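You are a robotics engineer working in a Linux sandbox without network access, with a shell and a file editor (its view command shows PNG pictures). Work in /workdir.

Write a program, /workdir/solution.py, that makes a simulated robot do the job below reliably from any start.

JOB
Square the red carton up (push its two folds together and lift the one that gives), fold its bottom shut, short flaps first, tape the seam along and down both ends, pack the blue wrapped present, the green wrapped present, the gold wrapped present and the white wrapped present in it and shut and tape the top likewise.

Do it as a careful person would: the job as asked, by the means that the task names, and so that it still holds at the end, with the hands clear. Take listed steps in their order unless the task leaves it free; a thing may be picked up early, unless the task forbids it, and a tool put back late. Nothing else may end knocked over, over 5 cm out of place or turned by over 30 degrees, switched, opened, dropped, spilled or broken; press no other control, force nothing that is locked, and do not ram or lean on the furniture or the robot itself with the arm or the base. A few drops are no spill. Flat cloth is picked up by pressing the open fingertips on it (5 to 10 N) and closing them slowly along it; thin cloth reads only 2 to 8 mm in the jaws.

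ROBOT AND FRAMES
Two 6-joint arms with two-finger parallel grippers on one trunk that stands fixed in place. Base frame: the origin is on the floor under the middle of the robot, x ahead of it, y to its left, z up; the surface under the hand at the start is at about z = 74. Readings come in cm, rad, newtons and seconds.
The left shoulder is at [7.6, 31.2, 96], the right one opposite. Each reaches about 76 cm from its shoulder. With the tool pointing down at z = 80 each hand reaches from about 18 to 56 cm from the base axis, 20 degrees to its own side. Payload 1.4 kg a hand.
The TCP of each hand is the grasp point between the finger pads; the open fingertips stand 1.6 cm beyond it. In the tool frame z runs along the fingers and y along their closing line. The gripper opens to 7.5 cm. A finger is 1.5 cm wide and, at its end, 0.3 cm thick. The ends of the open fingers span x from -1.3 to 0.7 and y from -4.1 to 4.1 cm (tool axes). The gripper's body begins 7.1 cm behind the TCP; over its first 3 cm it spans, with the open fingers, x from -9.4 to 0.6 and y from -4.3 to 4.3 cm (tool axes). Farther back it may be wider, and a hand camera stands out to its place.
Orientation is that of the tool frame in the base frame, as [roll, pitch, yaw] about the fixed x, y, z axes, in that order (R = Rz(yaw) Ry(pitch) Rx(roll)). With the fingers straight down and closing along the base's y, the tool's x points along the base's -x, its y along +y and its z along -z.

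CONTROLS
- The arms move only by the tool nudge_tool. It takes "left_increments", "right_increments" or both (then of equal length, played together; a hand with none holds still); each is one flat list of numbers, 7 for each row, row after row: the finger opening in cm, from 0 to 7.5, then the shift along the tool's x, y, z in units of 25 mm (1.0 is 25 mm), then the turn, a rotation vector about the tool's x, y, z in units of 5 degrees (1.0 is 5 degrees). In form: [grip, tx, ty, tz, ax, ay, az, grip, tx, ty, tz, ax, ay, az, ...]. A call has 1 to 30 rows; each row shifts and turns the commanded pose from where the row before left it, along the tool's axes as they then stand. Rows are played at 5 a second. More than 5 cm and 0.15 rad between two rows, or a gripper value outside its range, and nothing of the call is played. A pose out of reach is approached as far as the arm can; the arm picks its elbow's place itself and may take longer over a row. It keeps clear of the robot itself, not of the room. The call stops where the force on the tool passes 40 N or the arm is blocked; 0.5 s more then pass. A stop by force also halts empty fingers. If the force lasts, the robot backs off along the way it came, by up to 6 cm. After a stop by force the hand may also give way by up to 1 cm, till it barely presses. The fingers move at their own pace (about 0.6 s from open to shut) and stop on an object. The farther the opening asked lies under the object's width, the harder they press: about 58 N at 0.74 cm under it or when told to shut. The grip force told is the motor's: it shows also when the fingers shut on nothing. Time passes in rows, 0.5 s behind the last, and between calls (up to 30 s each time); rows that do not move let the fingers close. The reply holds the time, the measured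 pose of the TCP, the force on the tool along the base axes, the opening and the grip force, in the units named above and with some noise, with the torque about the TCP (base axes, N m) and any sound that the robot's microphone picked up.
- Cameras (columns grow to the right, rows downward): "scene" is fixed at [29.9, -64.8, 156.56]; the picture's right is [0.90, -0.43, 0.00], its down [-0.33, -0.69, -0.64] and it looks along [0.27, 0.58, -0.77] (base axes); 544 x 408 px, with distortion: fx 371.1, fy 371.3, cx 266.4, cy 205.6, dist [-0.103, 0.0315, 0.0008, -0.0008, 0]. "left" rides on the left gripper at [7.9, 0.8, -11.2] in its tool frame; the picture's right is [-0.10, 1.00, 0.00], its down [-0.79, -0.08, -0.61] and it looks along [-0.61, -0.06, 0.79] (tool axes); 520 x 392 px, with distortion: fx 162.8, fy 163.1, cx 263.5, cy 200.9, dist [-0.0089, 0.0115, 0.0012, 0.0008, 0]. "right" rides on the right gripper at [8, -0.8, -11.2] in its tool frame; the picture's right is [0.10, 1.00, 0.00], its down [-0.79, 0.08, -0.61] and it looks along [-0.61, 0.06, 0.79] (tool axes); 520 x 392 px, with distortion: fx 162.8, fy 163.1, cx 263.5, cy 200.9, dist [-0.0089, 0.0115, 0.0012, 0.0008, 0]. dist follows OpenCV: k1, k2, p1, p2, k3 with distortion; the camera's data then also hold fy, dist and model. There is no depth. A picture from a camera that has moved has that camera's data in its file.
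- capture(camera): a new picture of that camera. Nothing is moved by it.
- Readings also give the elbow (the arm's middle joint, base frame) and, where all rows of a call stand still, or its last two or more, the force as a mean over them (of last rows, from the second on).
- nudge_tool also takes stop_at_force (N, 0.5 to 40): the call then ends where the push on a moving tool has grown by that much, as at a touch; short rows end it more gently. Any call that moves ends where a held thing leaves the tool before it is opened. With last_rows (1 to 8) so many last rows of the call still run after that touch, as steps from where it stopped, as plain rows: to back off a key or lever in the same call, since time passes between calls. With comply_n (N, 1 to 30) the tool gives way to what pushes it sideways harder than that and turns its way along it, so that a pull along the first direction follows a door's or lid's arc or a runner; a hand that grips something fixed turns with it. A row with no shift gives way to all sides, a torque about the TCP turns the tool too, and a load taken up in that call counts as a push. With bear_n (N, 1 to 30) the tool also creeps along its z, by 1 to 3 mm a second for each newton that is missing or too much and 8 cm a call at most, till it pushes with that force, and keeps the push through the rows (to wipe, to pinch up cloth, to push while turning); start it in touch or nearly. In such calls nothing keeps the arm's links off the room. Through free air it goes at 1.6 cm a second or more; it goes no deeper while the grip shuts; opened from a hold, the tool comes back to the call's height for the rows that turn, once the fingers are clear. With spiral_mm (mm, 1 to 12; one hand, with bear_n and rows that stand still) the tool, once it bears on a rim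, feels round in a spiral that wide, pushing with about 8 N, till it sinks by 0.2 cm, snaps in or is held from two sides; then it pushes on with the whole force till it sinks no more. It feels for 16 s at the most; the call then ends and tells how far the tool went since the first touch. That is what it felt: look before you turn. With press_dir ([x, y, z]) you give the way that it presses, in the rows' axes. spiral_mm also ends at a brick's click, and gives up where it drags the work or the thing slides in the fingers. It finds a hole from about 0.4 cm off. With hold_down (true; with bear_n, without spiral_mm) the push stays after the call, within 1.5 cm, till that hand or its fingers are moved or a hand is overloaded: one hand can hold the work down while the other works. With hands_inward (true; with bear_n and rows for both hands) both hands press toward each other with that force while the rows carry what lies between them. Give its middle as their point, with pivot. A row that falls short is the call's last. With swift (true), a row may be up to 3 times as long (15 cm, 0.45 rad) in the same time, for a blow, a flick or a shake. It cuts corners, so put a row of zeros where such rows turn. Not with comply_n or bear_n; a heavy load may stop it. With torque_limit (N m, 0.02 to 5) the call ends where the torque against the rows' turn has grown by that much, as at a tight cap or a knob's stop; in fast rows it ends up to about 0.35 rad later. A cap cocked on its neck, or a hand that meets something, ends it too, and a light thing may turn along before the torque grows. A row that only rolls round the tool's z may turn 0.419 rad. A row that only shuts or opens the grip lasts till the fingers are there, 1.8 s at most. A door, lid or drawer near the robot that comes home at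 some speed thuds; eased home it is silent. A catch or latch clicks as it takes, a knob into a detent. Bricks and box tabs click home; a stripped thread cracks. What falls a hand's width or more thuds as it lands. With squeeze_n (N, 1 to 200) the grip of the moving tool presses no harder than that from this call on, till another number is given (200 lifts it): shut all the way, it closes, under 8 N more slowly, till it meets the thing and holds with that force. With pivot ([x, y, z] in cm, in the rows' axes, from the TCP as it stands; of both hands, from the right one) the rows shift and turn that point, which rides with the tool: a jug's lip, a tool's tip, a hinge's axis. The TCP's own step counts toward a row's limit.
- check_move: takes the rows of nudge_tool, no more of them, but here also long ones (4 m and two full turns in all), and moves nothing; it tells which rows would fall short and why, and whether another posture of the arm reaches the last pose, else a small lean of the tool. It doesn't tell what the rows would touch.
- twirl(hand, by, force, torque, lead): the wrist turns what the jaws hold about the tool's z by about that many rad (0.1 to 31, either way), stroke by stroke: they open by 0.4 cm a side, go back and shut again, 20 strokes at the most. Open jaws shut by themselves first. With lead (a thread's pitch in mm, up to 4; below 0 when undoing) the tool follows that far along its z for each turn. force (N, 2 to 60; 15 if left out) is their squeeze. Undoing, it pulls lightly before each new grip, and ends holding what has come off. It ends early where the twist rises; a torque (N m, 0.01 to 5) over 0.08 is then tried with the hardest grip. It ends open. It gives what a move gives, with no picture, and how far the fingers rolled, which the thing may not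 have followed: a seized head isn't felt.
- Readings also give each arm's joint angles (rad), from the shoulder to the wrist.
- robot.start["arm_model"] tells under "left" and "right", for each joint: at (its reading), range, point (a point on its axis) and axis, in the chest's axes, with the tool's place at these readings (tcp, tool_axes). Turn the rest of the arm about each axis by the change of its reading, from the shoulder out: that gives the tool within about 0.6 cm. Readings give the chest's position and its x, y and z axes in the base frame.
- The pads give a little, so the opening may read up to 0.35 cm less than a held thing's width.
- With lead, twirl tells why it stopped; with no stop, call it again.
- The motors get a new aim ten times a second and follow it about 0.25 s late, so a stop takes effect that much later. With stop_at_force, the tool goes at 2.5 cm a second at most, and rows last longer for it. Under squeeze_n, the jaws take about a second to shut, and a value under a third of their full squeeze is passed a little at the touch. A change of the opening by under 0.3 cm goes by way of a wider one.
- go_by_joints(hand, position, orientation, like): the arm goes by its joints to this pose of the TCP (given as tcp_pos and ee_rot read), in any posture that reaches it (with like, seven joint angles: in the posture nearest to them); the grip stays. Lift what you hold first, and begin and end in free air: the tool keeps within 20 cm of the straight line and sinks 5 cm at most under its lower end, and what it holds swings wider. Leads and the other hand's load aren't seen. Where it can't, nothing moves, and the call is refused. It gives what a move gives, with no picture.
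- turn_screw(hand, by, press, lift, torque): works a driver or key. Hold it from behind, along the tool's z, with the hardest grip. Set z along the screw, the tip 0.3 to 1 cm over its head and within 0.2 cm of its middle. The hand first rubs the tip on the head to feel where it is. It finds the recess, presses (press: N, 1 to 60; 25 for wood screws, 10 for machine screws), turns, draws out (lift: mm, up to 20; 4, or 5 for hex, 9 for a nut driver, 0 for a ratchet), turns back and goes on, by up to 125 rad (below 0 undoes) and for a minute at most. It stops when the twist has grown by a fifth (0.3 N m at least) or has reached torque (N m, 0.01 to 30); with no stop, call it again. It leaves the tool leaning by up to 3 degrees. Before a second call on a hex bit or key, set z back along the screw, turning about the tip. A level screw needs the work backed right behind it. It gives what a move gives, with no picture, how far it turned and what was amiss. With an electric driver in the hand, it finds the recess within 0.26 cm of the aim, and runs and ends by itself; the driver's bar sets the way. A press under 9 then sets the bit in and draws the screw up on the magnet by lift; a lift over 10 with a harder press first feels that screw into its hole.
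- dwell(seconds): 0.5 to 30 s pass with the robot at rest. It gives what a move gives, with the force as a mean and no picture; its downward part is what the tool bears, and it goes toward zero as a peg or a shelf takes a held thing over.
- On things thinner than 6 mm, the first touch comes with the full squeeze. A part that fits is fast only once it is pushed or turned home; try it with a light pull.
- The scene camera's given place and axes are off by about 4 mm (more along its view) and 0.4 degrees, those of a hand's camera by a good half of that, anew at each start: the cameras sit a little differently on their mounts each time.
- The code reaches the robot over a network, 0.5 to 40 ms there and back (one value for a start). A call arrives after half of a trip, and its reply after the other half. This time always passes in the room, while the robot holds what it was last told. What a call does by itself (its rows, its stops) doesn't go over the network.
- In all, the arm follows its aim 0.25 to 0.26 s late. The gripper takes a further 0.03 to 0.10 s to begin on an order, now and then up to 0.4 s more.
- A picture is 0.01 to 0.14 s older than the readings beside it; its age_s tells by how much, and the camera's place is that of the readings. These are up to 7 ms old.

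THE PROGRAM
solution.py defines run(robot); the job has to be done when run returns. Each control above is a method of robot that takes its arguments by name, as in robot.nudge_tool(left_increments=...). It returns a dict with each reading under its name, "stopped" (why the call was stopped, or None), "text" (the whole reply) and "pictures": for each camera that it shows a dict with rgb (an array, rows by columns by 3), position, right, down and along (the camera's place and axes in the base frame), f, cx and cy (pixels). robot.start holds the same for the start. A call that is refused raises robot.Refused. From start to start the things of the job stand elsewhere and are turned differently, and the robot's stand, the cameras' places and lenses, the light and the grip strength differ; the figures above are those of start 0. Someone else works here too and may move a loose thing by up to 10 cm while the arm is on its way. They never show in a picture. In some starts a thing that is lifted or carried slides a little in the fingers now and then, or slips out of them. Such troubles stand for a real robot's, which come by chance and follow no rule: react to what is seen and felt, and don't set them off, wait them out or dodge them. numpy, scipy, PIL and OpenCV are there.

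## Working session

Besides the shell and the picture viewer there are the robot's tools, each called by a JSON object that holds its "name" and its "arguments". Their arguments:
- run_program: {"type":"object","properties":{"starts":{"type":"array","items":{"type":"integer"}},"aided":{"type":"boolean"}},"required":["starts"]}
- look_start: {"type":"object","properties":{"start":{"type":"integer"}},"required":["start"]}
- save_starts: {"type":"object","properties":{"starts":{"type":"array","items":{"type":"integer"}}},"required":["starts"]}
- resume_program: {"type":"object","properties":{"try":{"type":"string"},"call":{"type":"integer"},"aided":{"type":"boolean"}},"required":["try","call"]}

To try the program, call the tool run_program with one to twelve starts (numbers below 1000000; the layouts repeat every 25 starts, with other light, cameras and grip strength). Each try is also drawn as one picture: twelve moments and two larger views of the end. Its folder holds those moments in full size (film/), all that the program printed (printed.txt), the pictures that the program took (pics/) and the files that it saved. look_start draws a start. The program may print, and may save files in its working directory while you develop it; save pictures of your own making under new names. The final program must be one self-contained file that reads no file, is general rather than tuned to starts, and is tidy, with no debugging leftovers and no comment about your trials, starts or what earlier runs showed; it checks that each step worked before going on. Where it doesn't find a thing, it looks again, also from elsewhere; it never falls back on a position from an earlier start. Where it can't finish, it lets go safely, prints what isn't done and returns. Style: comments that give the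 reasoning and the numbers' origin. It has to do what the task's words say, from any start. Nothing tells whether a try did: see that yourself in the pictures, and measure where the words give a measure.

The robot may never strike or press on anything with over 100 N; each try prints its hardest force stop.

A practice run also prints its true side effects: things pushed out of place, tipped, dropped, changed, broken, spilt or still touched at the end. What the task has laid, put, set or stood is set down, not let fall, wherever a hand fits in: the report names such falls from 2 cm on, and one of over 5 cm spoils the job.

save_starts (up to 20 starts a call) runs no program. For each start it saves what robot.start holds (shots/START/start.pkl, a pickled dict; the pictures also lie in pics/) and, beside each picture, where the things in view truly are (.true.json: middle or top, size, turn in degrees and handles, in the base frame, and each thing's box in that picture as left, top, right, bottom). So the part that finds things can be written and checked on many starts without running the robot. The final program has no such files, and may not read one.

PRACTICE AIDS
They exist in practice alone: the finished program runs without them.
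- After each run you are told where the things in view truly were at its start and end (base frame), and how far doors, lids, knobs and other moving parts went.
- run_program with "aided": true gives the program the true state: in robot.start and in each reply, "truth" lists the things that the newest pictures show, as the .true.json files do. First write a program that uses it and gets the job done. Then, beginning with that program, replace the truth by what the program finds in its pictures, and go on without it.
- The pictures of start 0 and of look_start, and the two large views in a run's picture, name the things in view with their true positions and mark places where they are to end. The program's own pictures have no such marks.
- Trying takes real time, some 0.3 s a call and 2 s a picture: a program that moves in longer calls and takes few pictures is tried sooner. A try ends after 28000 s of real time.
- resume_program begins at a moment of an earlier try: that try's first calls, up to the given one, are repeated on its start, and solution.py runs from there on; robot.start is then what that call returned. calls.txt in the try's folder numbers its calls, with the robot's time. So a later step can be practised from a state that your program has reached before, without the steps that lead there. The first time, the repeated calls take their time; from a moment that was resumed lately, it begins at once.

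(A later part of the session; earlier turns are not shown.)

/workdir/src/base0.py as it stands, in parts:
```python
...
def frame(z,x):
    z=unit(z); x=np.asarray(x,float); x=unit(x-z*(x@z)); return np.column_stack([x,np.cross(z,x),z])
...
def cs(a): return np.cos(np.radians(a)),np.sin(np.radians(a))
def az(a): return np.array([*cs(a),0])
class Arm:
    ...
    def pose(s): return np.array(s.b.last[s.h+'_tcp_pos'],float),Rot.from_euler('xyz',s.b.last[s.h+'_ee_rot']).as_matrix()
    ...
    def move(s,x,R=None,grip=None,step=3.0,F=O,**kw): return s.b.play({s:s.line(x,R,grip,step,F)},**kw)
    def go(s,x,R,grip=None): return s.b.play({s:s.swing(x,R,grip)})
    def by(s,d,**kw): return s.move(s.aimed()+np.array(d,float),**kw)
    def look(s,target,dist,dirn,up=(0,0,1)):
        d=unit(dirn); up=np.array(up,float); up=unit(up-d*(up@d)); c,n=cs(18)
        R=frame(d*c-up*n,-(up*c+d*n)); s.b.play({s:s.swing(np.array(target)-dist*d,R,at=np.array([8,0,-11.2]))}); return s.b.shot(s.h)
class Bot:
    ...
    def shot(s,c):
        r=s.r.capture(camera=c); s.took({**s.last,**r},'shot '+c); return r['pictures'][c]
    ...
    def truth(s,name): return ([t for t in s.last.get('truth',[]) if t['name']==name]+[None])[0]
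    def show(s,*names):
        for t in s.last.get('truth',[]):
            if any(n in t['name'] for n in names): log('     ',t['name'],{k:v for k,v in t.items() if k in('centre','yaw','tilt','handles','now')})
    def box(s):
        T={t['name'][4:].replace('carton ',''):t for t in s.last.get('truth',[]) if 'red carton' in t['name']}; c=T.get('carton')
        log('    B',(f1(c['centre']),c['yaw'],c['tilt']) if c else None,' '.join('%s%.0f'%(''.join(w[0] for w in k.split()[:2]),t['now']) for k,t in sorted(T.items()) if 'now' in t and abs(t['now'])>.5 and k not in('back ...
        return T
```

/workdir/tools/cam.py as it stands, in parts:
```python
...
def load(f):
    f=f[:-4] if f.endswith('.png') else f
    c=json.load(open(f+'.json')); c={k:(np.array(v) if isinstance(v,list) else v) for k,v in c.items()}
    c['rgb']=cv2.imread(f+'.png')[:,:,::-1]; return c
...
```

View /workdir/view/a.jpg

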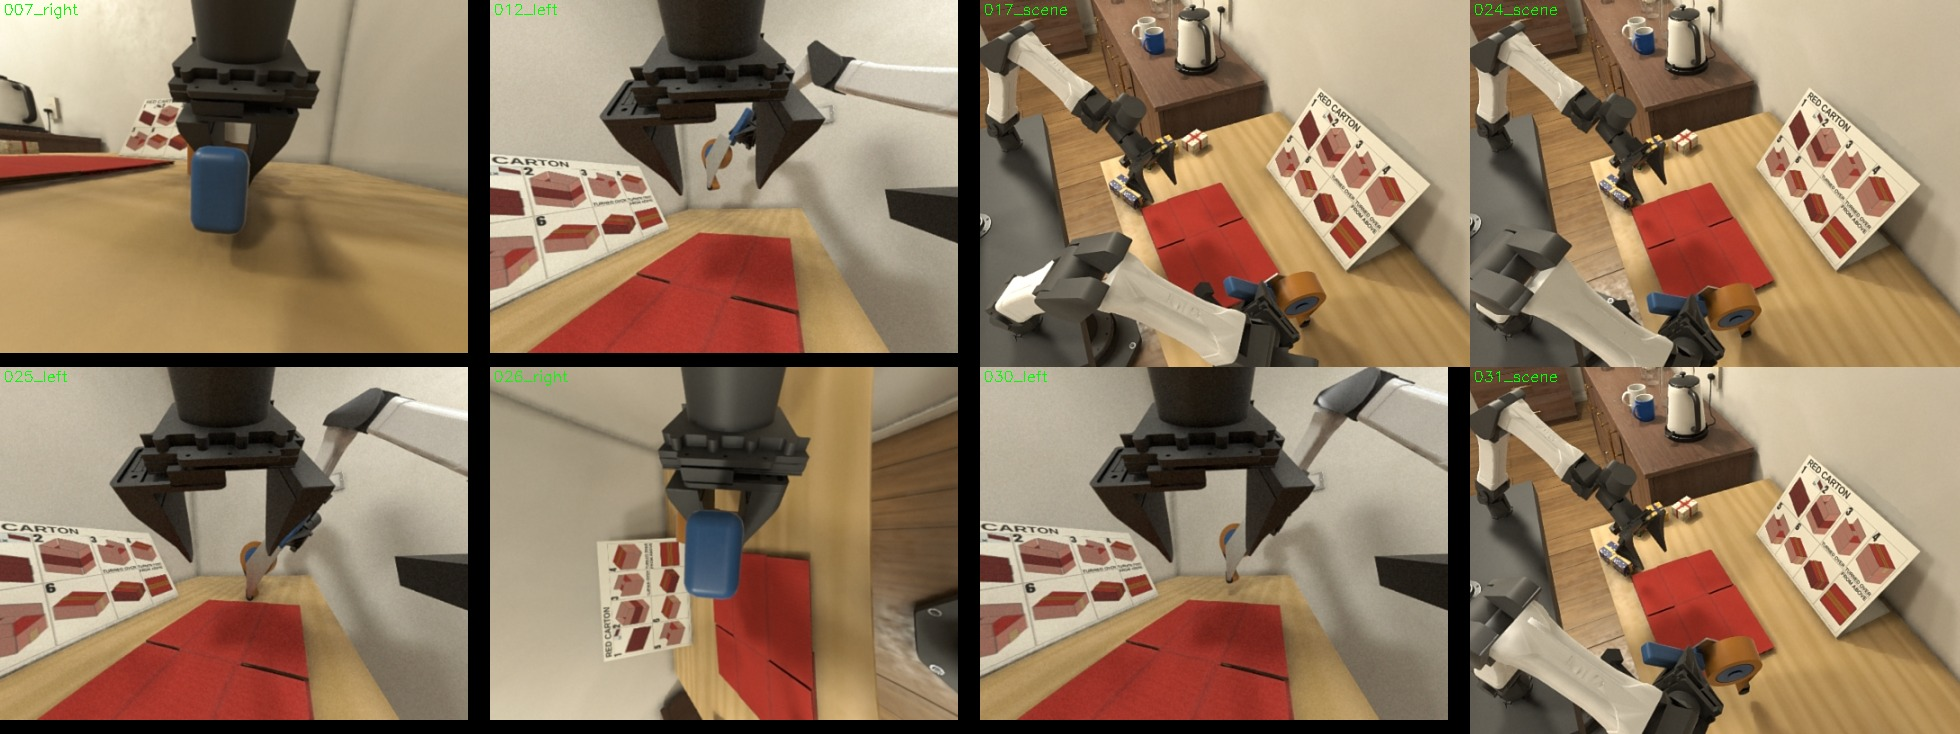

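```bash
cd /workdir; ls; ls src tools runs; cat src/base0.py
```

```text
pics
runs
shots
solution.py
src
start0
tools
view
runs:
002_start1
004_start0
005_start0
006_start0
007_start0
008_start21
009_start21
010_start21
011_start21
012_start22

src:
base0.py
e1.py

tools:
cam.py
last.sh
mont.py
off.py
sheet.py
import numpy as np, cv2, json, pickle, time
from scipy.spatial.transform import Rotation as Rot
np.set_printoptions(precision=2, suppress=True, linewidth=160)
def unit(v):
    v=np.asarray(v,float); return v/np.linalg.norm(v)
def rv(v): return Rot.from_rotvec(v).as_matrix()
def lg(R): return Rot.from_matrix(R).as_rotvec()
def frame(z,x):
    z=unit(z); x=np.asarray(x,float); x=unit(x-z*(x@z)); return np.column_stack([x,np.cross(z,x),z])
class Kin:
    def __init__(s,m,chest):
        k=[0,1,3,4,5,6]
        s.at=np.array(m['at'])[k]; s.lim=np.array(m['range'])[k]
        s.pt=np.array(m['point'])[k]+chest; s.ax=np.array([unit(m['axis'][i]) for i in k])
        s.tcp=np.array(m['tcp'])+chest; s.R=Rot.from_matrix(np.array(m['tool_axes']).T).as_matrix()
        s.K=[np.array([[0,-a[2],a[1]],[a[2],0,-a[0]],[-a[1],a[0],0]]) for a in s.ax]
        s.K2=[K@K for K in s.K]
    def fk(s,q,full=False):
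        R=np.eye(3); t=np.zeros(3); P=[];A=[]
        for i in range(6):
            P.append(R@s.pt[i]+t); A.append(R@s.ax[i])
            d=q[i]-s.at[i]; Q=np.eye(3)+np.sin(d)*s.K[i]+(1-np.cos(d))*s.K2[i]
            t=t+R@(s.pt[i]-Q@s.pt[i]); R=R@Q
        p=R@s.tcp+t
        if full: return p,R@s.R,np.array(P),np.array(A)
        return p,R@s.R
    def ik(s,p,R,q,n=60):
        q=np.array(q,float)
        for _ in range(n):
            pp,RR,P,A=s.fk(q,True)
            e=np.r_[p-pp,20*lg(R@RR.T)]
            if np.abs(e).max()<1e-3: break
            J=np.vstack([np.cross(A,pp-P).T,20*A.T])
            dq=np.linalg.solve(J.T@J+0.5*np.eye(6),J.T@e)
            dq*=min(1,0.3/np.abs(dq).max())
            q=np.clip(q+dq,s.lim[:,0],s.lim[:,1])
        return q,np.linalg.norm(e)


LOG=open('log.txt','w') if __name__!='offline' else None
def log(*a): print(*a,file=LOG,flush=True)
def f1(v,d=1): return ','.join('%.*f'%(d,x) for x in v)
KJ=np.array([80,80,80,10,10,10.]); QUIET=[False]; QH=np.array([0,0.3,1.5,1.2,1.57,0])
TIP=np.array([0,0,1.6]); X,Y,Z=np.eye(3); O=np.zeros(3)
def tip(p,R): return np.array(p)-R@TIP
def cs(a): return np.cos(np.radians(a)),np.sin(np.radians(a))
def az(a): return np.array([*cs(a),0])
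class Arm:
    def __init__(s,b,h,kin):
        s.b,s.h,s.kin=b,h,kin; s.load=None; s.at=TIP; s.F=O; s.grip=min(7.5,b.last[h+'_finger_gap']); s.sync()
    def joints(s): return np.array(s.b.last[s.h+'_joint angles'])[[0,1,3,4,5,6]]
    def pose(s): return np.array(s.b.last[s.h+'_tcp_pos'],float),Rot.from_euler('xyz',s.b.last[s.h+'_ee_rot']).as_matrix()
    def sync(s): s.cmd=s.pose(); s.q=s.joints(); s.qc=s.q; s.p,s.R=s.cmd; s.F=O
    def point(s,at=None): p,R=s.pose(); return p+R@(s.at if at is None else at)
    def aimed(s,at=None): return s.p+s.R@(s.at if at is None else at)
    def lead(s,q,F):
        p,R,P,A=s.kin.fk(q,True); tau=np.cross(A,p+R@s.at-P)@F
        if s.load: tau=tau+np.cross(A,p+R@s.load[1]-P)@(s.load[0]*Z)
        return tau/100/KJ
    def force(s):
        q=s.joints(); p,R,P,A=s.kin.fk(q,True); w=1/np.array([.6,.6,.6,.07,.07,.07])
        return np.linalg.lstsq(np.cross(A,p+R@s.at-P)/100*w[:,None],(s.qc-q-s.lead(q,O))*KJ*w,rcond=None)[0]
    def solve(s,p,R):
        best=None
        for q0 in (s.q,QH):
            q,e=s.kin.ik(np.array(p,float),R,q0,150)
            if best is None or e<best[1]-0.01: best=(q,e)
        return best
    def line(s,x,R=None,grip=None,step=3.0,F=O,after=None,n=None,at=None):
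        """rows that take the tool point to x"""
        at=s.at if at is None else at
        p0,R0,g0,F0=after[-1] if after else (s.p,s.R,s.grip,s.F); R=R0 if R is None else R; g=g0 if grip is None else grip
        x0=p0+R0@at; x=np.array(x,float); w=lg(R0.T@R); F=np.array(F,float)
        n=n or int(max(1,np.ceil(max(np.linalg.norm(x-x0),np.linalg.norm(x-R@at-p0))/step),np.ceil(np.linalg.norm(w)/min(0.12,0.06*step)),np.ceil(np.linalg.norm(F-F0)/(2.5*step))))
        out=list(after or [])
        for i in range(1,n+1):
            Ri=R0@rv(w*i/n); out.append((x0+(x-x0)*i/n-Ri@at,Ri,g,F0+(F-F0)*i/n))
        return out
    def swing(s,x,R,grip=None,at=None):
        p=np.array(x,float)-R@(s.at if at is None else at); k=s.kin; q,e=s.solve(p,R)
        if e>0.4: raise RuntimeError('cannot reach %s %s %s %.1f'%(s.h,p,q,e))
        q0=s.q; g=s.grip if grip is None else grip; out=[]; last=(s.p,s.R); prev=None
        for t in np.linspace(0,1,201)[1:]:
            c=k.fk(q0+(q-q0)*t)
            if prev is not None and (np.linalg.norm(c[0]-last[0])>3.8 or np.linalg.norm(lg(c[1]@last[1].T))>.125): out.append(prev+(g,O)); last=prev
            prev=c
        return out+[prev+(g,O)]
    def rows(s,path):
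        out=[]
        for p,R,g,F in path:
            s.q,e=s.kin.ik(p,R,s.q)
            if e>0.4: raise RuntimeError('IK short %s %s %s %.1f'%(s.h,p,s.q,e))
            s.qc=np.clip(s.q+s.lead(s.q,F),s.kin.lim[:,0]+.005,s.kin.lim[:,1]-.005); pc,Rc=s.kin.fk(s.qc); p0,R0=s.cmd
            d=R0.T@(pc-p0); w=lg(R0.T@Rc); k=min(1,4.9/max(1e-9,np.linalg.norm(d)),.148/max(1e-9,np.linalg.norm(w))); d*=k; w*=k
            out+=[g]+list(d/2.5)+list(w/np.radians(5)); s.cmd=(p0+R0@d,R0@rv(w)); s.p,s.R,s.grip,s.F=p,R,g,F
        return [float(x) for x in out]
    def move(s,x,R=None,grip=None,step=3.0,F=O,**kw): return s.b.play({s:s.line(x,R,grip,step,F)},**kw)
    def go(s,x,R,grip=None): return s.b.play({s:s.swing(x,R,grip)})
    def by(s,d,**kw): return s.move(s.aimed()+np.array(d,float),**kw)
    def look(s,target,dist,dirn,up=(0,0,1)):
        d=unit(dirn); up=np.array(up,float); up=unit(up-d*(up@d)); c,n=cs(18)
        R=frame(d*c-up*n,-(up*c+d*n)); s.b.play({s:s.swing(np.array(target)-dist*d,R,at=np.array([8,0,-11.2]))}); return s.b.shot(s.h)
class Bot:
    def __init__(s,robot):
        s.r=robot; s.last=robot.start; s.n=0; s.rec=[]
        am=robot.start.get('arm_model') or pickle.load(open('/workdir/shots/0/start.pkl','rb'))['arm_model']
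        s.L,s.R=[Arm(s,h,Kin(am[h],np.array([0,0,96.]))) for h in ('left','right')]
    def restore(s,run,n):
        x=[x for x in pickle.load(open('/workdir/runs/%s/rec.pkl'%run,'rb')) if x['n']==n][0]; s.n=0
        for a in (s.L,s.R):
            if 'arms' in x: a.__dict__.update(x['arms'][a.h])
    def took(s,r,what):
        s.last=r; s.n+=1
        s.rec.append({**{k:v for k,v in r.items() if k!='pictures'},'what':what,'n':s.n,'arms':{a.h:{k:v for k,v in a.__dict__.items() if k not in('b','kin')} for a in (s.L,s.R)}})
        pickle.dump(s.rec,open('rec.pkl','wb'))
        extra=[l[:150] for l in r['text'].split('\n') if not l.startswith(('time_s','left_','right_','chest','taken','stops so')) and 'allow a turn' not in l]
        if extra: log('   !!',s.n,extra)
    def shot(s,c):
        r=s.r.capture(camera=c); s.took({**s.last,**r},'shot '+c); return r['pictures'][c]
    def dwell(s,t): s.took(s.r.dwell(seconds=t),'dwell')
    def play(s,paths,**kw):
        n=max(len(v) for v in paths.values())
        for k in range(0,n,30):
            args={a.h+'_increments':a.rows((v+[v[-1]]*(n-len(v)))[k:k+30]) for a,v in paths.items()}
            r=s.r.nudge_tool(**args,**kw); s.last=r; bad=r['stopped'] or 'out of reach' in r['text']
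            if bad:
                for a in paths: a.sync()
            s.took(r,'move')
            for a in paths:
                if not QUIET[0]: log(s.n,a.h[0],f1(a.point()),'e',f1(a.point()-a.aimed()),f1(np.degrees(lg(a.pose()[1]@a.R.T)),0),'F',f1(a.force()),'g%.1f'%r[a.h+'_finger_gap'])
            if bad: return False
        return True
    def truth(s,name): return ([t for t in s.last.get('truth',[]) if t['name']==name]+[None])[0]
    def show(s,*names):
        for t in s.last.get('truth',[]):
            if any(n in t['name'] for n in names): log('     ',t['name'],{k:v for k,v in t.items() if k in('centre','yaw','tilt','handles','now')})
    def box(s):
        T={t['name'][4:].replace('carton ',''):t for t in s.last.get('truth',[]) if 'red carton' in t['name']}; c=T.get('carton')
        log('    B',(f1(c['centre']),c['yaw'],c['tilt']) if c else None,' '.join('%s%.0f'%(''.join(w[0] for w in k.split()[:2]),t['now']) for k,t in sorted(T.items()) if 'now' in t and abs(t['now'])>.5 and k not in('back wall',)))
        return T
```

```bash
cd /workdir; cat src/e1.py; cat tools/last.sh; cat tools/sheet.py; cat tools/cam.py; cat tools/off.py
```

```text
def run(robot):
    b=Bot(robot); L,R=b.L,b.R
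    R.go([40,-40,92],frame([.3,0,-1],-X)); b.shot('right')
    g=b.truth('blue tape gun'); u=az(g['yaw']); H=np.array(g['handles'][0]); G=np.column_stack([u,np.cross(Z,u),Z])
    cb,sb=cs(45); Rt=frame(-Z*cb+u*sb,-u); P=H+2.5*u-.3*Z
    R.at=O; R.go(P+9*Z-2*u,Rt,5.5); R.move(P,step=1); R.by(O,grip=0); b.shot('right'); b.show('gun')
    p,Rm=R.pose(); Gt=Rm.T@G; o=Rm.T@(H-p)
    R.at=o+Gt@[23.4,-3.3,0]; R.load=(4.4,o+Gt@[10,0,0]); R.by(15*Z); b.show('gun')
    def att(gam,head=0):
        c,s=cs(gam); f=az(head); u=f*c-Z*s; v=f*s+Z*c
        return np.column_stack([u,v,np.cross(u,v)])@Gt.T
    R.go([62,-48,90],att(45,-10)); b.show('gun')
    L.look([58,-48,78],55,[.45,-1,-.25])
    R.move([62,-48,77],step=2); R.move([62,-48,75.25],step=.5)
    R.move([62,-48,75.25],F=[0,0,-5],step=.5); b.shot('scene')
    for x in (61,59,56,53,50):
        R.move([x,-48+(62-x)*.17,75.25],F=[0,0,-5],step=.5)
    b.shot('scene'); b.shot('left'); b.shot('right')
    R.by(O,step=.5); R.by(3*Z,step=.5); R.by(3*Z,step=.5); b.shot('left');  b.shot('scene'); b.show('gun','tape')
#!/bin/bash
# last.sh ncols scale npics
cd /workdir; R=$(ls -d runs/*|tail -1); cut -c1-220 $R/log.txt | grep -v ' shot '
[ -n "$3" ] && FLIP=1 tools/sheet.py view/a.jpg $1 $2 $(ls $R/pics/*.png | tail -$3)
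#!/usr/bin/env python3
"""sheet.py out cols scale files..."""
import sys,cv2,numpy as np,os
out,cols,sc=sys.argv[1],int(sys.argv[2]),float(sys.argv[3]); ims=[]
for f in sys.argv[4:]:
    crop=None
    if '@' in f: f,c=f.split('@'); crop=[int(x) for x in c.split(',')]
    im=cv2.imread(f)
    if 'right' in f or 'left' in f:
        if os.environ.get('FLIP'): im=im[::-1,::-1].copy()
    if crop: im=im[crop[1]:crop[3],crop[0]:crop[2]]
    im=cv2.resize(im,None,fx=sc,fy=sc,interpolation=cv2.INTER_CUBIC if sc>1 else cv2.INTER_AREA)
    cv2.putText(im,os.path.basename(f)[:-4],(3,14),0,0.5,(0,255,0),1); ims.append(im)
H=max(i.shape[0] for i in ims);W=max(i.shape[1] for i in ims)
ims=[cv2.copyMakeBorder(i,0,H-i.shape[0],0,W-i.shape[1],0) for i in ims]
while len(ims)%cols: ims.append(ims[0]*0)
cv2.imwrite(out,np.vstack([np.hstack(ims[i:i+cols]) for i in range(0,len(ims),cols)]),[1,92])
import numpy as np,cv2,json
def load(f):
    f=f[:-4] if f.endswith('.png') else f
    c=json.load(open(f+'.json')); c={k:(np.array(v) if isinstance(v,list) else v) for k,v in c.items()}
    c['rgb']=cv2.imread(f+'.png')[:,:,::-1]; return c
def proj(c,P):
    d=np.asarray(P,float)-c['position']; z=d@c['along']; z=np.where(z>1e-3,z,1e-3); x=d@c['right']/z; y=d@c['down']/z
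    k1,k2,p1,p2,k3=c['dist']; r=np.minimum(x*x+y*y,6); f=1+r*(k1+r*(k2+r*k3))
    return np.stack([c['cx']+c['f']*(x*f+2*p1*x*y+p2*(r+2*x*x)),c['cy']+c['fy']*(y*f+p1*(r+2*y*y)+2*p2*x*y)],-1)
def ray(c,uv):
    K=np.array([[c['f'],0,c['cx']],[0,c['fy'],c['cy']],[0,0,1]])
    n=cv2.undistortPoints(np.array(uv,float).reshape(-1,1,2),K,np.array(c['dist'],float)).reshape(-1,2)
    return n[:,:1]*c['right']+n[:,1:]*c['down']+c['along']
def onz(c,uv,z):
    d=ray(c,uv); return c['position']+d*((z-c['position'][2])/d[:,2:])
def ortho(c,z,x0,x1,y0,y1,s=20,grid=2):
    X,Y=np.meshgrid(x1-np.arange(int((x1-x0)*s))/s,y1-np.arange(int((y1-y0)*s))/s,indexing='ij')
    uv=proj(c,np.stack([X,Y,X*0+z],-1)).astype(np.float32)
    im=cv2.remap(np.ascontiguousarray(c['rgb'][:,:,::-1]),uv[...,0],uv[...,1],cv2.INTER_CUBIC)
    im=(255*(im/255.)**0.7).astype(np.uint8)
    if grid:
        for x in range(int(np.ceil(x0/grid)*grid),int(x1),grid):
            cv2.putText(im,str(x),(0,int((x1-x)*s)+4),0,0.4,(0,255,255),1)
            for y in range(int(np.ceil(y0/grid)*grid),int(y1),grid): cv2.circle(im,(int((y1-y)*s),int((x1-x)*s)),1,(0,255,255),-1)
        for y in range(int(np.ceil(y0/grid)*grid),int(y1),grid): cv2.putText(im,str(y),(int((y1-y)*s)-12,12),0,0.4,(0,255,255),1)
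    return im
import sys; sys.path.insert(0,'/workdir/tools')
G={'__name__':'offline'}; exec(open('/workdir/src/base0.py').read(),G); globals().update({k:v for k,v in G.items() if not k.startswith('__')})
AM=pickle.load(open('/workdir/shots/0/start.pkl','rb'))['arm_model']
KIN={h:Kin(AM[h],np.array([0,0,96.])) for h in ('left','right')}
```

View /workdir/start0/pics/000_scene.png

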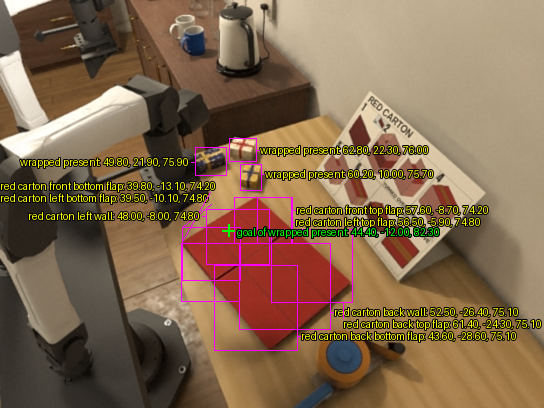

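```bash
cd /workdir; python3 - <<'E'
import json,pickle
t=json.load(open('shots/22/pics/000_scene.true.json')) if False else None
import glob
f=glob.glob('shots/22/**/*scene*.true.json',recursive=True); print(f)
t=json.load(open(f[0]))
for x in (t if isinstance(t,list) else t.get('things',t)): print(x)
E
cat runs/012_start22/log.txt | cut -c1-200; ls runs/012_start22 runs/012_start22/pics
```

```text
['shots/22/pics/000_scene.true.json']
{'name': 'red carton', 'centre': [49.8, -12.5, 74.2], 'size': [22.0, 10.1, 0.4], 'yaw': -90.0, 'tilt': 0, 'foot_top_z': [74.0, 74.3]}
{'name': 'wrapped present', 'centre': [35.1, 5.3, 75.9], 'size': [11.5, 5.2, 3.8], 'yaw': 116.0, 'tilt': 0, 'foot_top_z': [74.0, 77.8], 'box': [159, 208, 186, 233]}
{'name': 'red carton inside', 'top': [45.3, -12.5, 82.3], 'size': [20.8, 14.8], 'yaw': -90.0}
{'name': 'wrapped present', 'centre': [43.5, 18.0, 76.0], 'size': [8.5, 5.5, 4.0], 'yaw': 130.0, 'tilt': 0, 'foot_top_z': [74.0, 78.0], 'box': [177, 164, 199, 190]}
{'name': 'wrapped present', 'centre': [52.7, 20.1, 75.7], 'size': [7.0, 5.0, 3.4], 'yaw': 98.0, 'tilt': 0, 'foot_top_z': [74.0, 77.4], 'box': [196, 150, 221, 176]}
{'name': 'wrapped present', 'centre': [62.0, 18.2, 76.0], 'size': [7.5, 5.4, 4.0], 'yaw': -156.0, 'tilt': 0, 'foot_top_z': [74.0, 78.0], 'box': [224, 144, 253, 172]}
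{'name': 'red carton front bottom flap', 'centre': [40.7, -12.5, 74.2], 'handles': [[37.4, -8.9, 74.2]], 'moves': 'turns', 'axis': [0.0, 1.0, 0.0], 'pivot': [44.7, -12.5, 74.2], 'now': 0.0, 'shut_open': [90.0, 0.0], 'box': [178, 233, 228, 298]}
{'name': 'red carton left bottom flap', 'centre': [41.1, -9.5, 74.8], 'handles': [[37.8, -12.1, 74.9]], 'moves': 'turns', 'axis': [0.0, -1.0, 0.03], 'pivot': [45.1, -9.5, 74.8], 'now': 0.0, 'shut_open': [90.0, 0.0], 'box': [179, 222, 228, 277]}
{'name': 'red carton back bottom flap', 'centre': [40.7, -28.5, 75.1], 'handles': [[37.4, -32.1, 75.1]], 'moves': 'turns', 'axis': [0.0, -1.0, 0.0], 'pivot': [44.7, -28.5, 75.1], 'now': 0.0, 'shut_open': [90.0, 0.0], 'box': [196, 267, 264, 359]}
{'name': 'red carton right bottom flap', 'centre': [41.1, -31.5, 74.5], 'handles': [[37.8, -28.9, 74.4]], 'moves': 'turns', 'axis': [0.0, 1.0, -0.03], 'pivot': [45.1, -31.5, 74.5], 'now': -0.0, 'shut_open': [90.0, 0.0], 'box': [231, 345, 264, 359]}
{'name': 'red carton left wall', 'centre': [49.8, -9.5, 74.8], 'moves': 'turns', 'axis': [-1.0, 0.0, 0.0], 'pivot': [49.8, -17.5, 74.9], 'now': 2.0, 'shut_open': [90.0, 0.0], 'box': [207, 211, 264, 265]}
{'name': 'red carton back wall', 'centre': [49.8, -28.5, 75.1], 'moves': 'turns', 'axis': [-1.0, 0.0, 0.0], 'pivot': [49.8, -39.5, 74.9], 'now': 178.0, 'shut_open': [90.0, 0.0], 'box': [228, 252, 308, 346]}
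{'name': 'red carton right wall', 'centre': [49.8, -31.5, 74.5], 'moves': 'turns', 'axis': [-1.0, 0.0, 0.0], 'pivot': [49.8, -23.5, 74.3], 'now': 2.0, 'shut_open': [90.0, 0.0], 'box': [266, 328, 305, 346]}
{'name': 'red carton left top flap', 'centre': [58.5, -9.5, 74.8], 'handles': [[61.8, -9.5, 74.8]], 'moves': 'turns', 'axis': [0.0, 1.0, -0.03], 'pivot': [54.5, -9.5, 74.8], 'now': 0.0, 'shut_open': [90.0, 0.0], 'box': [241, 203, 292, 252]}
{'name': 'red carton front top flap', 'centre': [58.9, -12.5, 74.2], 'handles': [[62.2, -12.5, 74.2]], 'moves': 'turns', 'axis': [0.0, -1.0, 0.0], 'pivot': [54.9, -12.5, 74.2], 'now': 0.0, 'shut_open': [90.0, 0.0], 'box': [266, 203, 293, 252]}
{'name': 'red carton back top flap', 'centre': [58.9, -28.5, 75.1], 'handles': [[62.2, -28.5, 75.1]], 'moves': 'turns', 'axis': [0.0, 1.0, 0.0], 'pivot': [54.9, -28.5, 75.1], 'now': 0.0, 'shut_open': [90.0, 0.0], 'box': [266, 242, 339, 325]}
1 r 40.1,-39.9,92.2 e 0.1,0.1,0.2 -0,-0,0 F 0.3,0.1,-1.0 g7.5
3 r 43.3,-58.6,85.7 e 0.0,0.2,0.1 0,0,-0 F 0.5,-0.2,-0.5 g5.5
4 r 45.1,-58.5,76.7 e -0.2,0.0,0.1 0,-0,0 F 0.9,-0.3,-1.3 g5.5
5 r 45.2,-58.7,76.8 e -0.0,-0.3,0.2 -1,-0,-0 F 0.6,0.3,-0.6 g2.2
      blue tape gun {'centre': [51.7, -55.0, 76.9], 'yaw': 9.0, 'tilt': 1, 'handles': [[42.7, -58.3, 76.9]]}
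7 r 66.8,-58.2,91.5 e 0.3,-0.5,-0.2 -0,0,-0 F -1.6,0.0,0.9 g2.2
      blue tape gun {'centre': [51.9, -55.2, 91.2], 'yaw': 10.0, 'tilt': 2, 'handles': [[43.1, -58.6, 91.3]]}
8 r 61.9,-48.2,90.0 e -0.1,-0.2,0.0 -0,0,-1 F 0.5,0.3,-0.2 g2.2
      blue tape gun {'centre': [55.5, -47.5, 103.0], 'yaw': -10.0, 'tilt': 90, 'handles': [[48.0, -46.2, 108.7]]}
9 l 42.3,-12.7,90.7 e 0.1,0.1,0.1 0,-0,0 F 0.1,-0.9,-0.5 g7.5
11 r 61.8,-48.1,77.3 e -0.2,-0.1,0.3 0,0,-1 F 1.2,0.4,-1.0 g2.2
12 r 62.1,-48.3,76.0 e 0.1,-0.3,0.8 -0,-0,-0 F 1.4,0.6,-1.4 g2.2
13 r 62.1,-48.5,75.7 e 0.1,-0.5,0.5 -0,-0,-1 F 1.0,0.5,-5.8 g2.2
15 r 61.7,-48.0,75.7 e 0.7,-0.2,0.5 -0,-1,-0 F -0.7,-0.0,-4.8 g2.2
16 r 59.7,-47.6,75.6 e 0.7,-0.1,0.4 -0,-1,0 F -1.1,-0.2,-4.3 g2.2
17 r 56.7,-47.1,75.5 e 0.7,-0.1,0.3 -0,-1,-0 F -1.6,-0.3,-3.8 g2.2
18 r 53.6,-46.7,75.4 e 0.6,-0.2,0.2 -0,-1,0 F -1.0,-0.2,-4.2 g2.2
19 r 50.5,-46.2,75.4 e 0.5,-0.2,0.1 -0,-0,-0 F -0.8,-0.2,-4.4 g2.2
23 r 50.3,-45.7,75.6 e 0.3,0.3,0.4 1,-0,-0 F -0.3,-0.3,-0.2 g2.2
24 r 50.0,-45.2,78.1 e 0.0,0.7,-0.2 2,0,-0 F -1.3,-1.2,1.3 g2.2
25 r 50.1,-45.3,81.1 e 0.1,0.7,-0.2 2,0,-0 F -1.5,-1.3,1.5 g2.2
      blue tape gun {'centre': [43.8, -44.7, 94.4], 'yaw': -7.0, 'tilt': 92, 'handles': [[36.2, -43.6, 100.1]]}
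runs/012_start22:
calls.txt
film
film.png
log.txt
pics
printed.txt
rec.pkl
solution.py

runs/012_start22/pics:
000_left.json
000_left.png
000_right.json
000_right.png
000_scene.json
000_scene.png
002_right.json
002_right.png
007_right.json
007_right.png
012_left.json
012_left.png
017_scene.json
017_scene.png
024_scene.json
024_scene.png
025_left.json
025_left.png
026_right.json
026_right.png
030_left.json
030_left.png
031_scene.json
031_scene.png
```

```bash
cd /workdir; ls view; FLIP=1 tools/sheet.py view/a.jpg 3 1 $(ls runs/012_start22/pics/*.png | tail -9)
```

```text
a.jpg
m0.jpg
m1.jpg
m2.jpg
```

View /workdir/view/a.jpg

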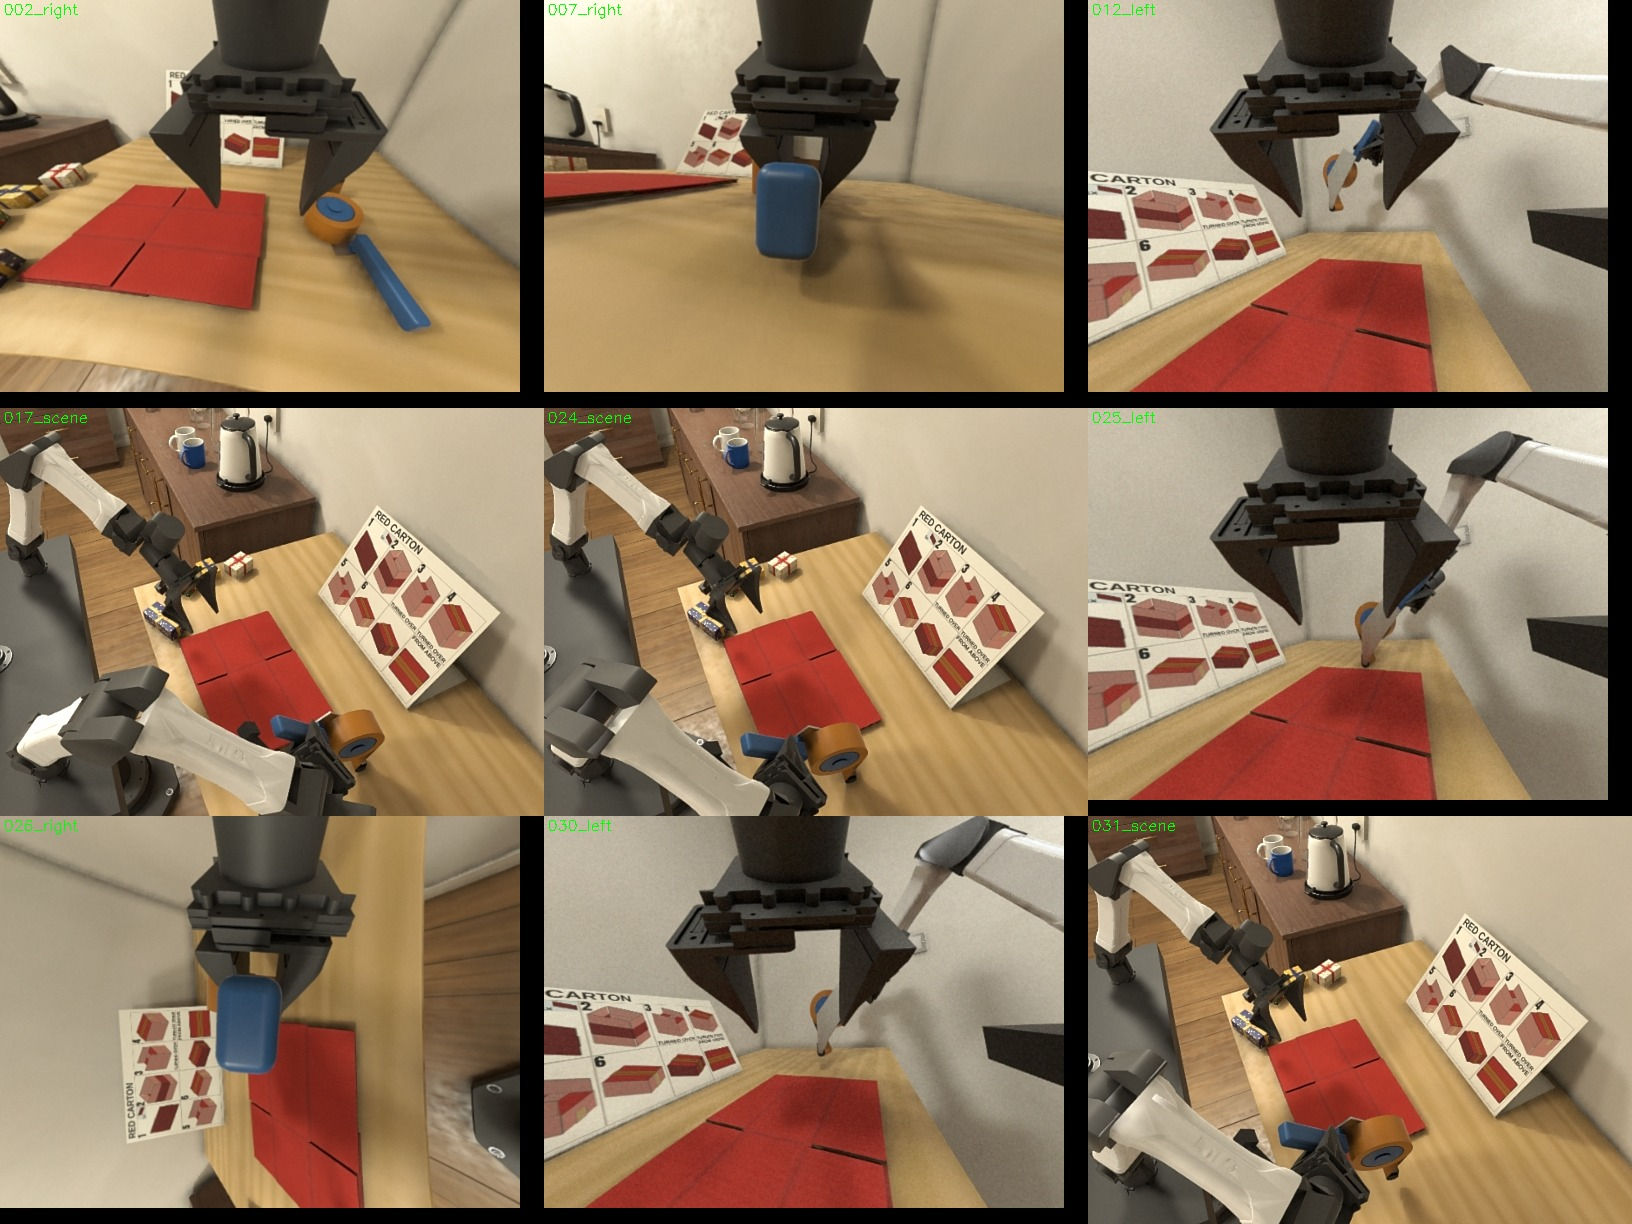

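```bash
cd /workdir; cut -c1-100 runs/012_start22/calls.txt | head -14; cat > src/e1.py <<'E'
def run(robot):
    b=Bot(robot); L,R=b.L,b.R
    R.go([40,-40,92],frame([.3,0,-1],-X)); b.shot('right')
    g=b.truth('blue tape gun'); u=az(g['yaw']); H=np.array(g['handles'][0]); G=np.column_stack([u,np.cross(Z,u),Z])
    cb,sb=cs(45); Rt=frame(-Z*cb+u*sb,-u); P=H+2.5*u-.3*Z
    R.at=O; R.go(P+9*Z-2*u,Rt,5.5); R.move(P,step=1); R.by(O,grip=0); b.shot('right'); b.show('gun')
    p,Rm=R.pose(); Gt=Rm.T@G; o=Rm.T@(H-p)
    R.at=o+Gt@[23.4,-3.3,0]; R.load=(4.4,o+Gt@[10,0,0]); R.by(15*Z); b.show('gun')
    def att(gam,head=0):
        c,s=cs(gam); f=az(head); u=f*c-Z*s; v=f*s+Z*c
        return np.column_stack([u,v,np.cross(u,v)])@Gt.T
    R.go([60,-30,90],att(40,0)); b.show('gun')
    L.look([55,-30,72],32,[.1,-1,-.35])
    R.move([60,-30,78],step=2); R.move([60,-30,76.5],step=.5)
    R.move([60,-30,76.5],F=[0,0,-7],step=.5); b.shot('left')
    for x in (59,57,54,51,48):
        R.move([x,-30,76.5],F=[0,0,-7],step=.5); b.box()
    b.shot('scene'); b.shot('left')
    R.by(O,step=.5); R.by(2*Z,step=.5); R.by(2*Z,step=.5); b.shot('left');  b.shot('scene'); b.show('gun','tape'); b.box()
E
cat src/base0.py src/e1.py > solution.py
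```

```text
1 2.2 s nudge_tool
2 2.2 s capture
3 4.0 s nudge_tool
4 6.5 s nudge_tool
5 8.0 s nudge_tool
6 8.0 s capture
7 9.6 s nudge_tool
8 13.4 s nudge_tool
9 18.0 s nudge_tool
10 18.0 s capture
11 20.0 s nudge_tool
12 21.4 s nudge_tool
13 22.8 s nudge_tool
14 22.8 s capture
```

{"name": "run_program", "arguments": {"starts": [22], "aided": true}}

```text
start 22: the program ran to its end; ended at 36 s after 26 calls; force stops 0; side effects: gift gun is still touched; picture: runs/013_start22/film.png
truly, at the start (base frame, cm): red carton middle [49.8, -12.5, 74.2], turned -90.0 degrees; wrapped present middle [35.1, 5.3, 75.9], turned 116.0 degrees; red carton inside top [45.3, -12.5, 82.3], turned -90.0 degrees; wrapped present middle [43.5, 18.0, 76.0], turned 130.0 degrees; wrapped present middle [52.7, 20.1, 75.7], turned 98.0 degrees; wrapped present middle [62.0, 18.2, 76.0], turned -156.0 degrees; red carton front bottom flap middle [40.7, -12.5, 74.2], turned to 0.0 degrees (shut 90.0, open 0.0); red carton left bottom flap middle [41.1, -9.5, 74.8], turned to 0.0 degrees (shut 90.0, open 0.0); red carton back bottom flap middle [40.7, -28.5, 75.1], turned to 0.0 degrees (shut 90.0, open 0.0); red carton right bottom flap middle [41.1, -31.5, 74.5], turned to -0.0 degrees (shut 90.0, open 0.0); red carton left wall middle [49.8, -9.5, 74.8], turned to 2.0 degrees (shut 90.0, open 0.0); red carton back wall middle [49.8, -28.5, 75.1], turned to 178.0 degrees (shut 90.0, open 0.0); red carton right wall middle [49.8, -31.5, 74.5], turned to 2.0 degrees (shut 90.0, open 0.0); red carton left top flap middle [58.5, -9.5, 74.8], turned to 0.0 degrees (shut 90.0, open 0.0); red carton front top flap middle [58.9, -12.5, 74.2], turned to 0.0 degrees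 (shut 90.0, open 0.0); red carton back top flap middle [58.9, -28.5, 75.1], turned to 0.0 degrees (shut 90.0, open 0.0)
truly, at the end (base frame, cm): wrapped present middle [35.1, 5.3, 75.9], turned 116.0 degrees; red carton inside top [45.3, -12.5, 82.3], turned -90.0 degrees; wrapped present middle [43.5, 18.0, 76.0], turned 130.0 degrees; wrapped present middle [52.7, 20.1, 75.7], turned 98.0 degrees; wrapped present middle [62.0, 18.2, 76.0], turned -156.0 degrees; red carton left wall middle [49.8, -9.5, 74.8], turned to 2.0 degrees (shut 90.0, open 0.0); blue tape gun middle [40.3, -30.1, 93.1], turned 2.0 degrees; red carton front top flap middle [58.9, -12.5, 74.2], turned to 0.0 degrees (shut 90.0, open 0.0); red carton left top flap middle [58.5, -9.5, 74.8], turned to 0.0 degrees (shut 90.0, open 0.0); red carton left bottom flap middle [41.1, -9.5, 74.8], turned to 0.0 degrees (shut 90.0, open 0.0); red carton front bottom flap middle [40.7, -12.5, 74.2], turned to -0.0 degrees (shut 90.0, open 0.0); red carton back wall middle [49.8, -28.5, 75.1], turned to 178.0 degrees (shut 90.0, open 0.0); red carton back top flap middle [58.9, -28.5, 75.1], turned to 0.4 degrees (shut 90.0, open 0.0); red carton right wall middle [49.8, -31.5, 74.5], turned to 2.0 degrees (shut 90.0, open 0.0); red carton back bottom flap middle [40.7, -28.5, 75.1], turned to 0.0 degrees (shut 90.0, open 0.0); carton leaflet middle [88.7, -22.5, 87.3], turned -90.0 degrees
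truly, parts that move: red carton front bottom flap turns from 90 (shut) to 0 (open) degrees: 0 at the start, 0 to 0 on the way, -0 at the end; red carton left bottom flap turns from 90 (shut) to 0 (open) degrees: 0 at the start, 0 to 0 on the way, 0 at the end; red carton back bottom flap turns from 90 (shut) to 0 (open) degrees: 0 at the start, 0 to 0 on the way, 0 at the end; red carton right bottom flap turns from 90 (shut) to 0 (open) degrees: -0 at the start, -0 to -0 on the way, 0 at the end; red carton left wall turns from 90 (shut) to 0 (open) degrees: 2 at the start, 2 to 2 on the way, 2 at the end; red carton back wall turns from 90 (shut) to 0 (open) degrees: 178 at the start, 178 to 178 on the way, 178 at the end; red carton right wall turns from 90 (shut) to 0 (open) degrees: 2 at the start, 2 to 2 on the way, 2 at the end; red carton left top flap turns from 90 (shut) to 0 (open) degrees: 0 at the start, 0 to 0 on the way, 0 at the end
```

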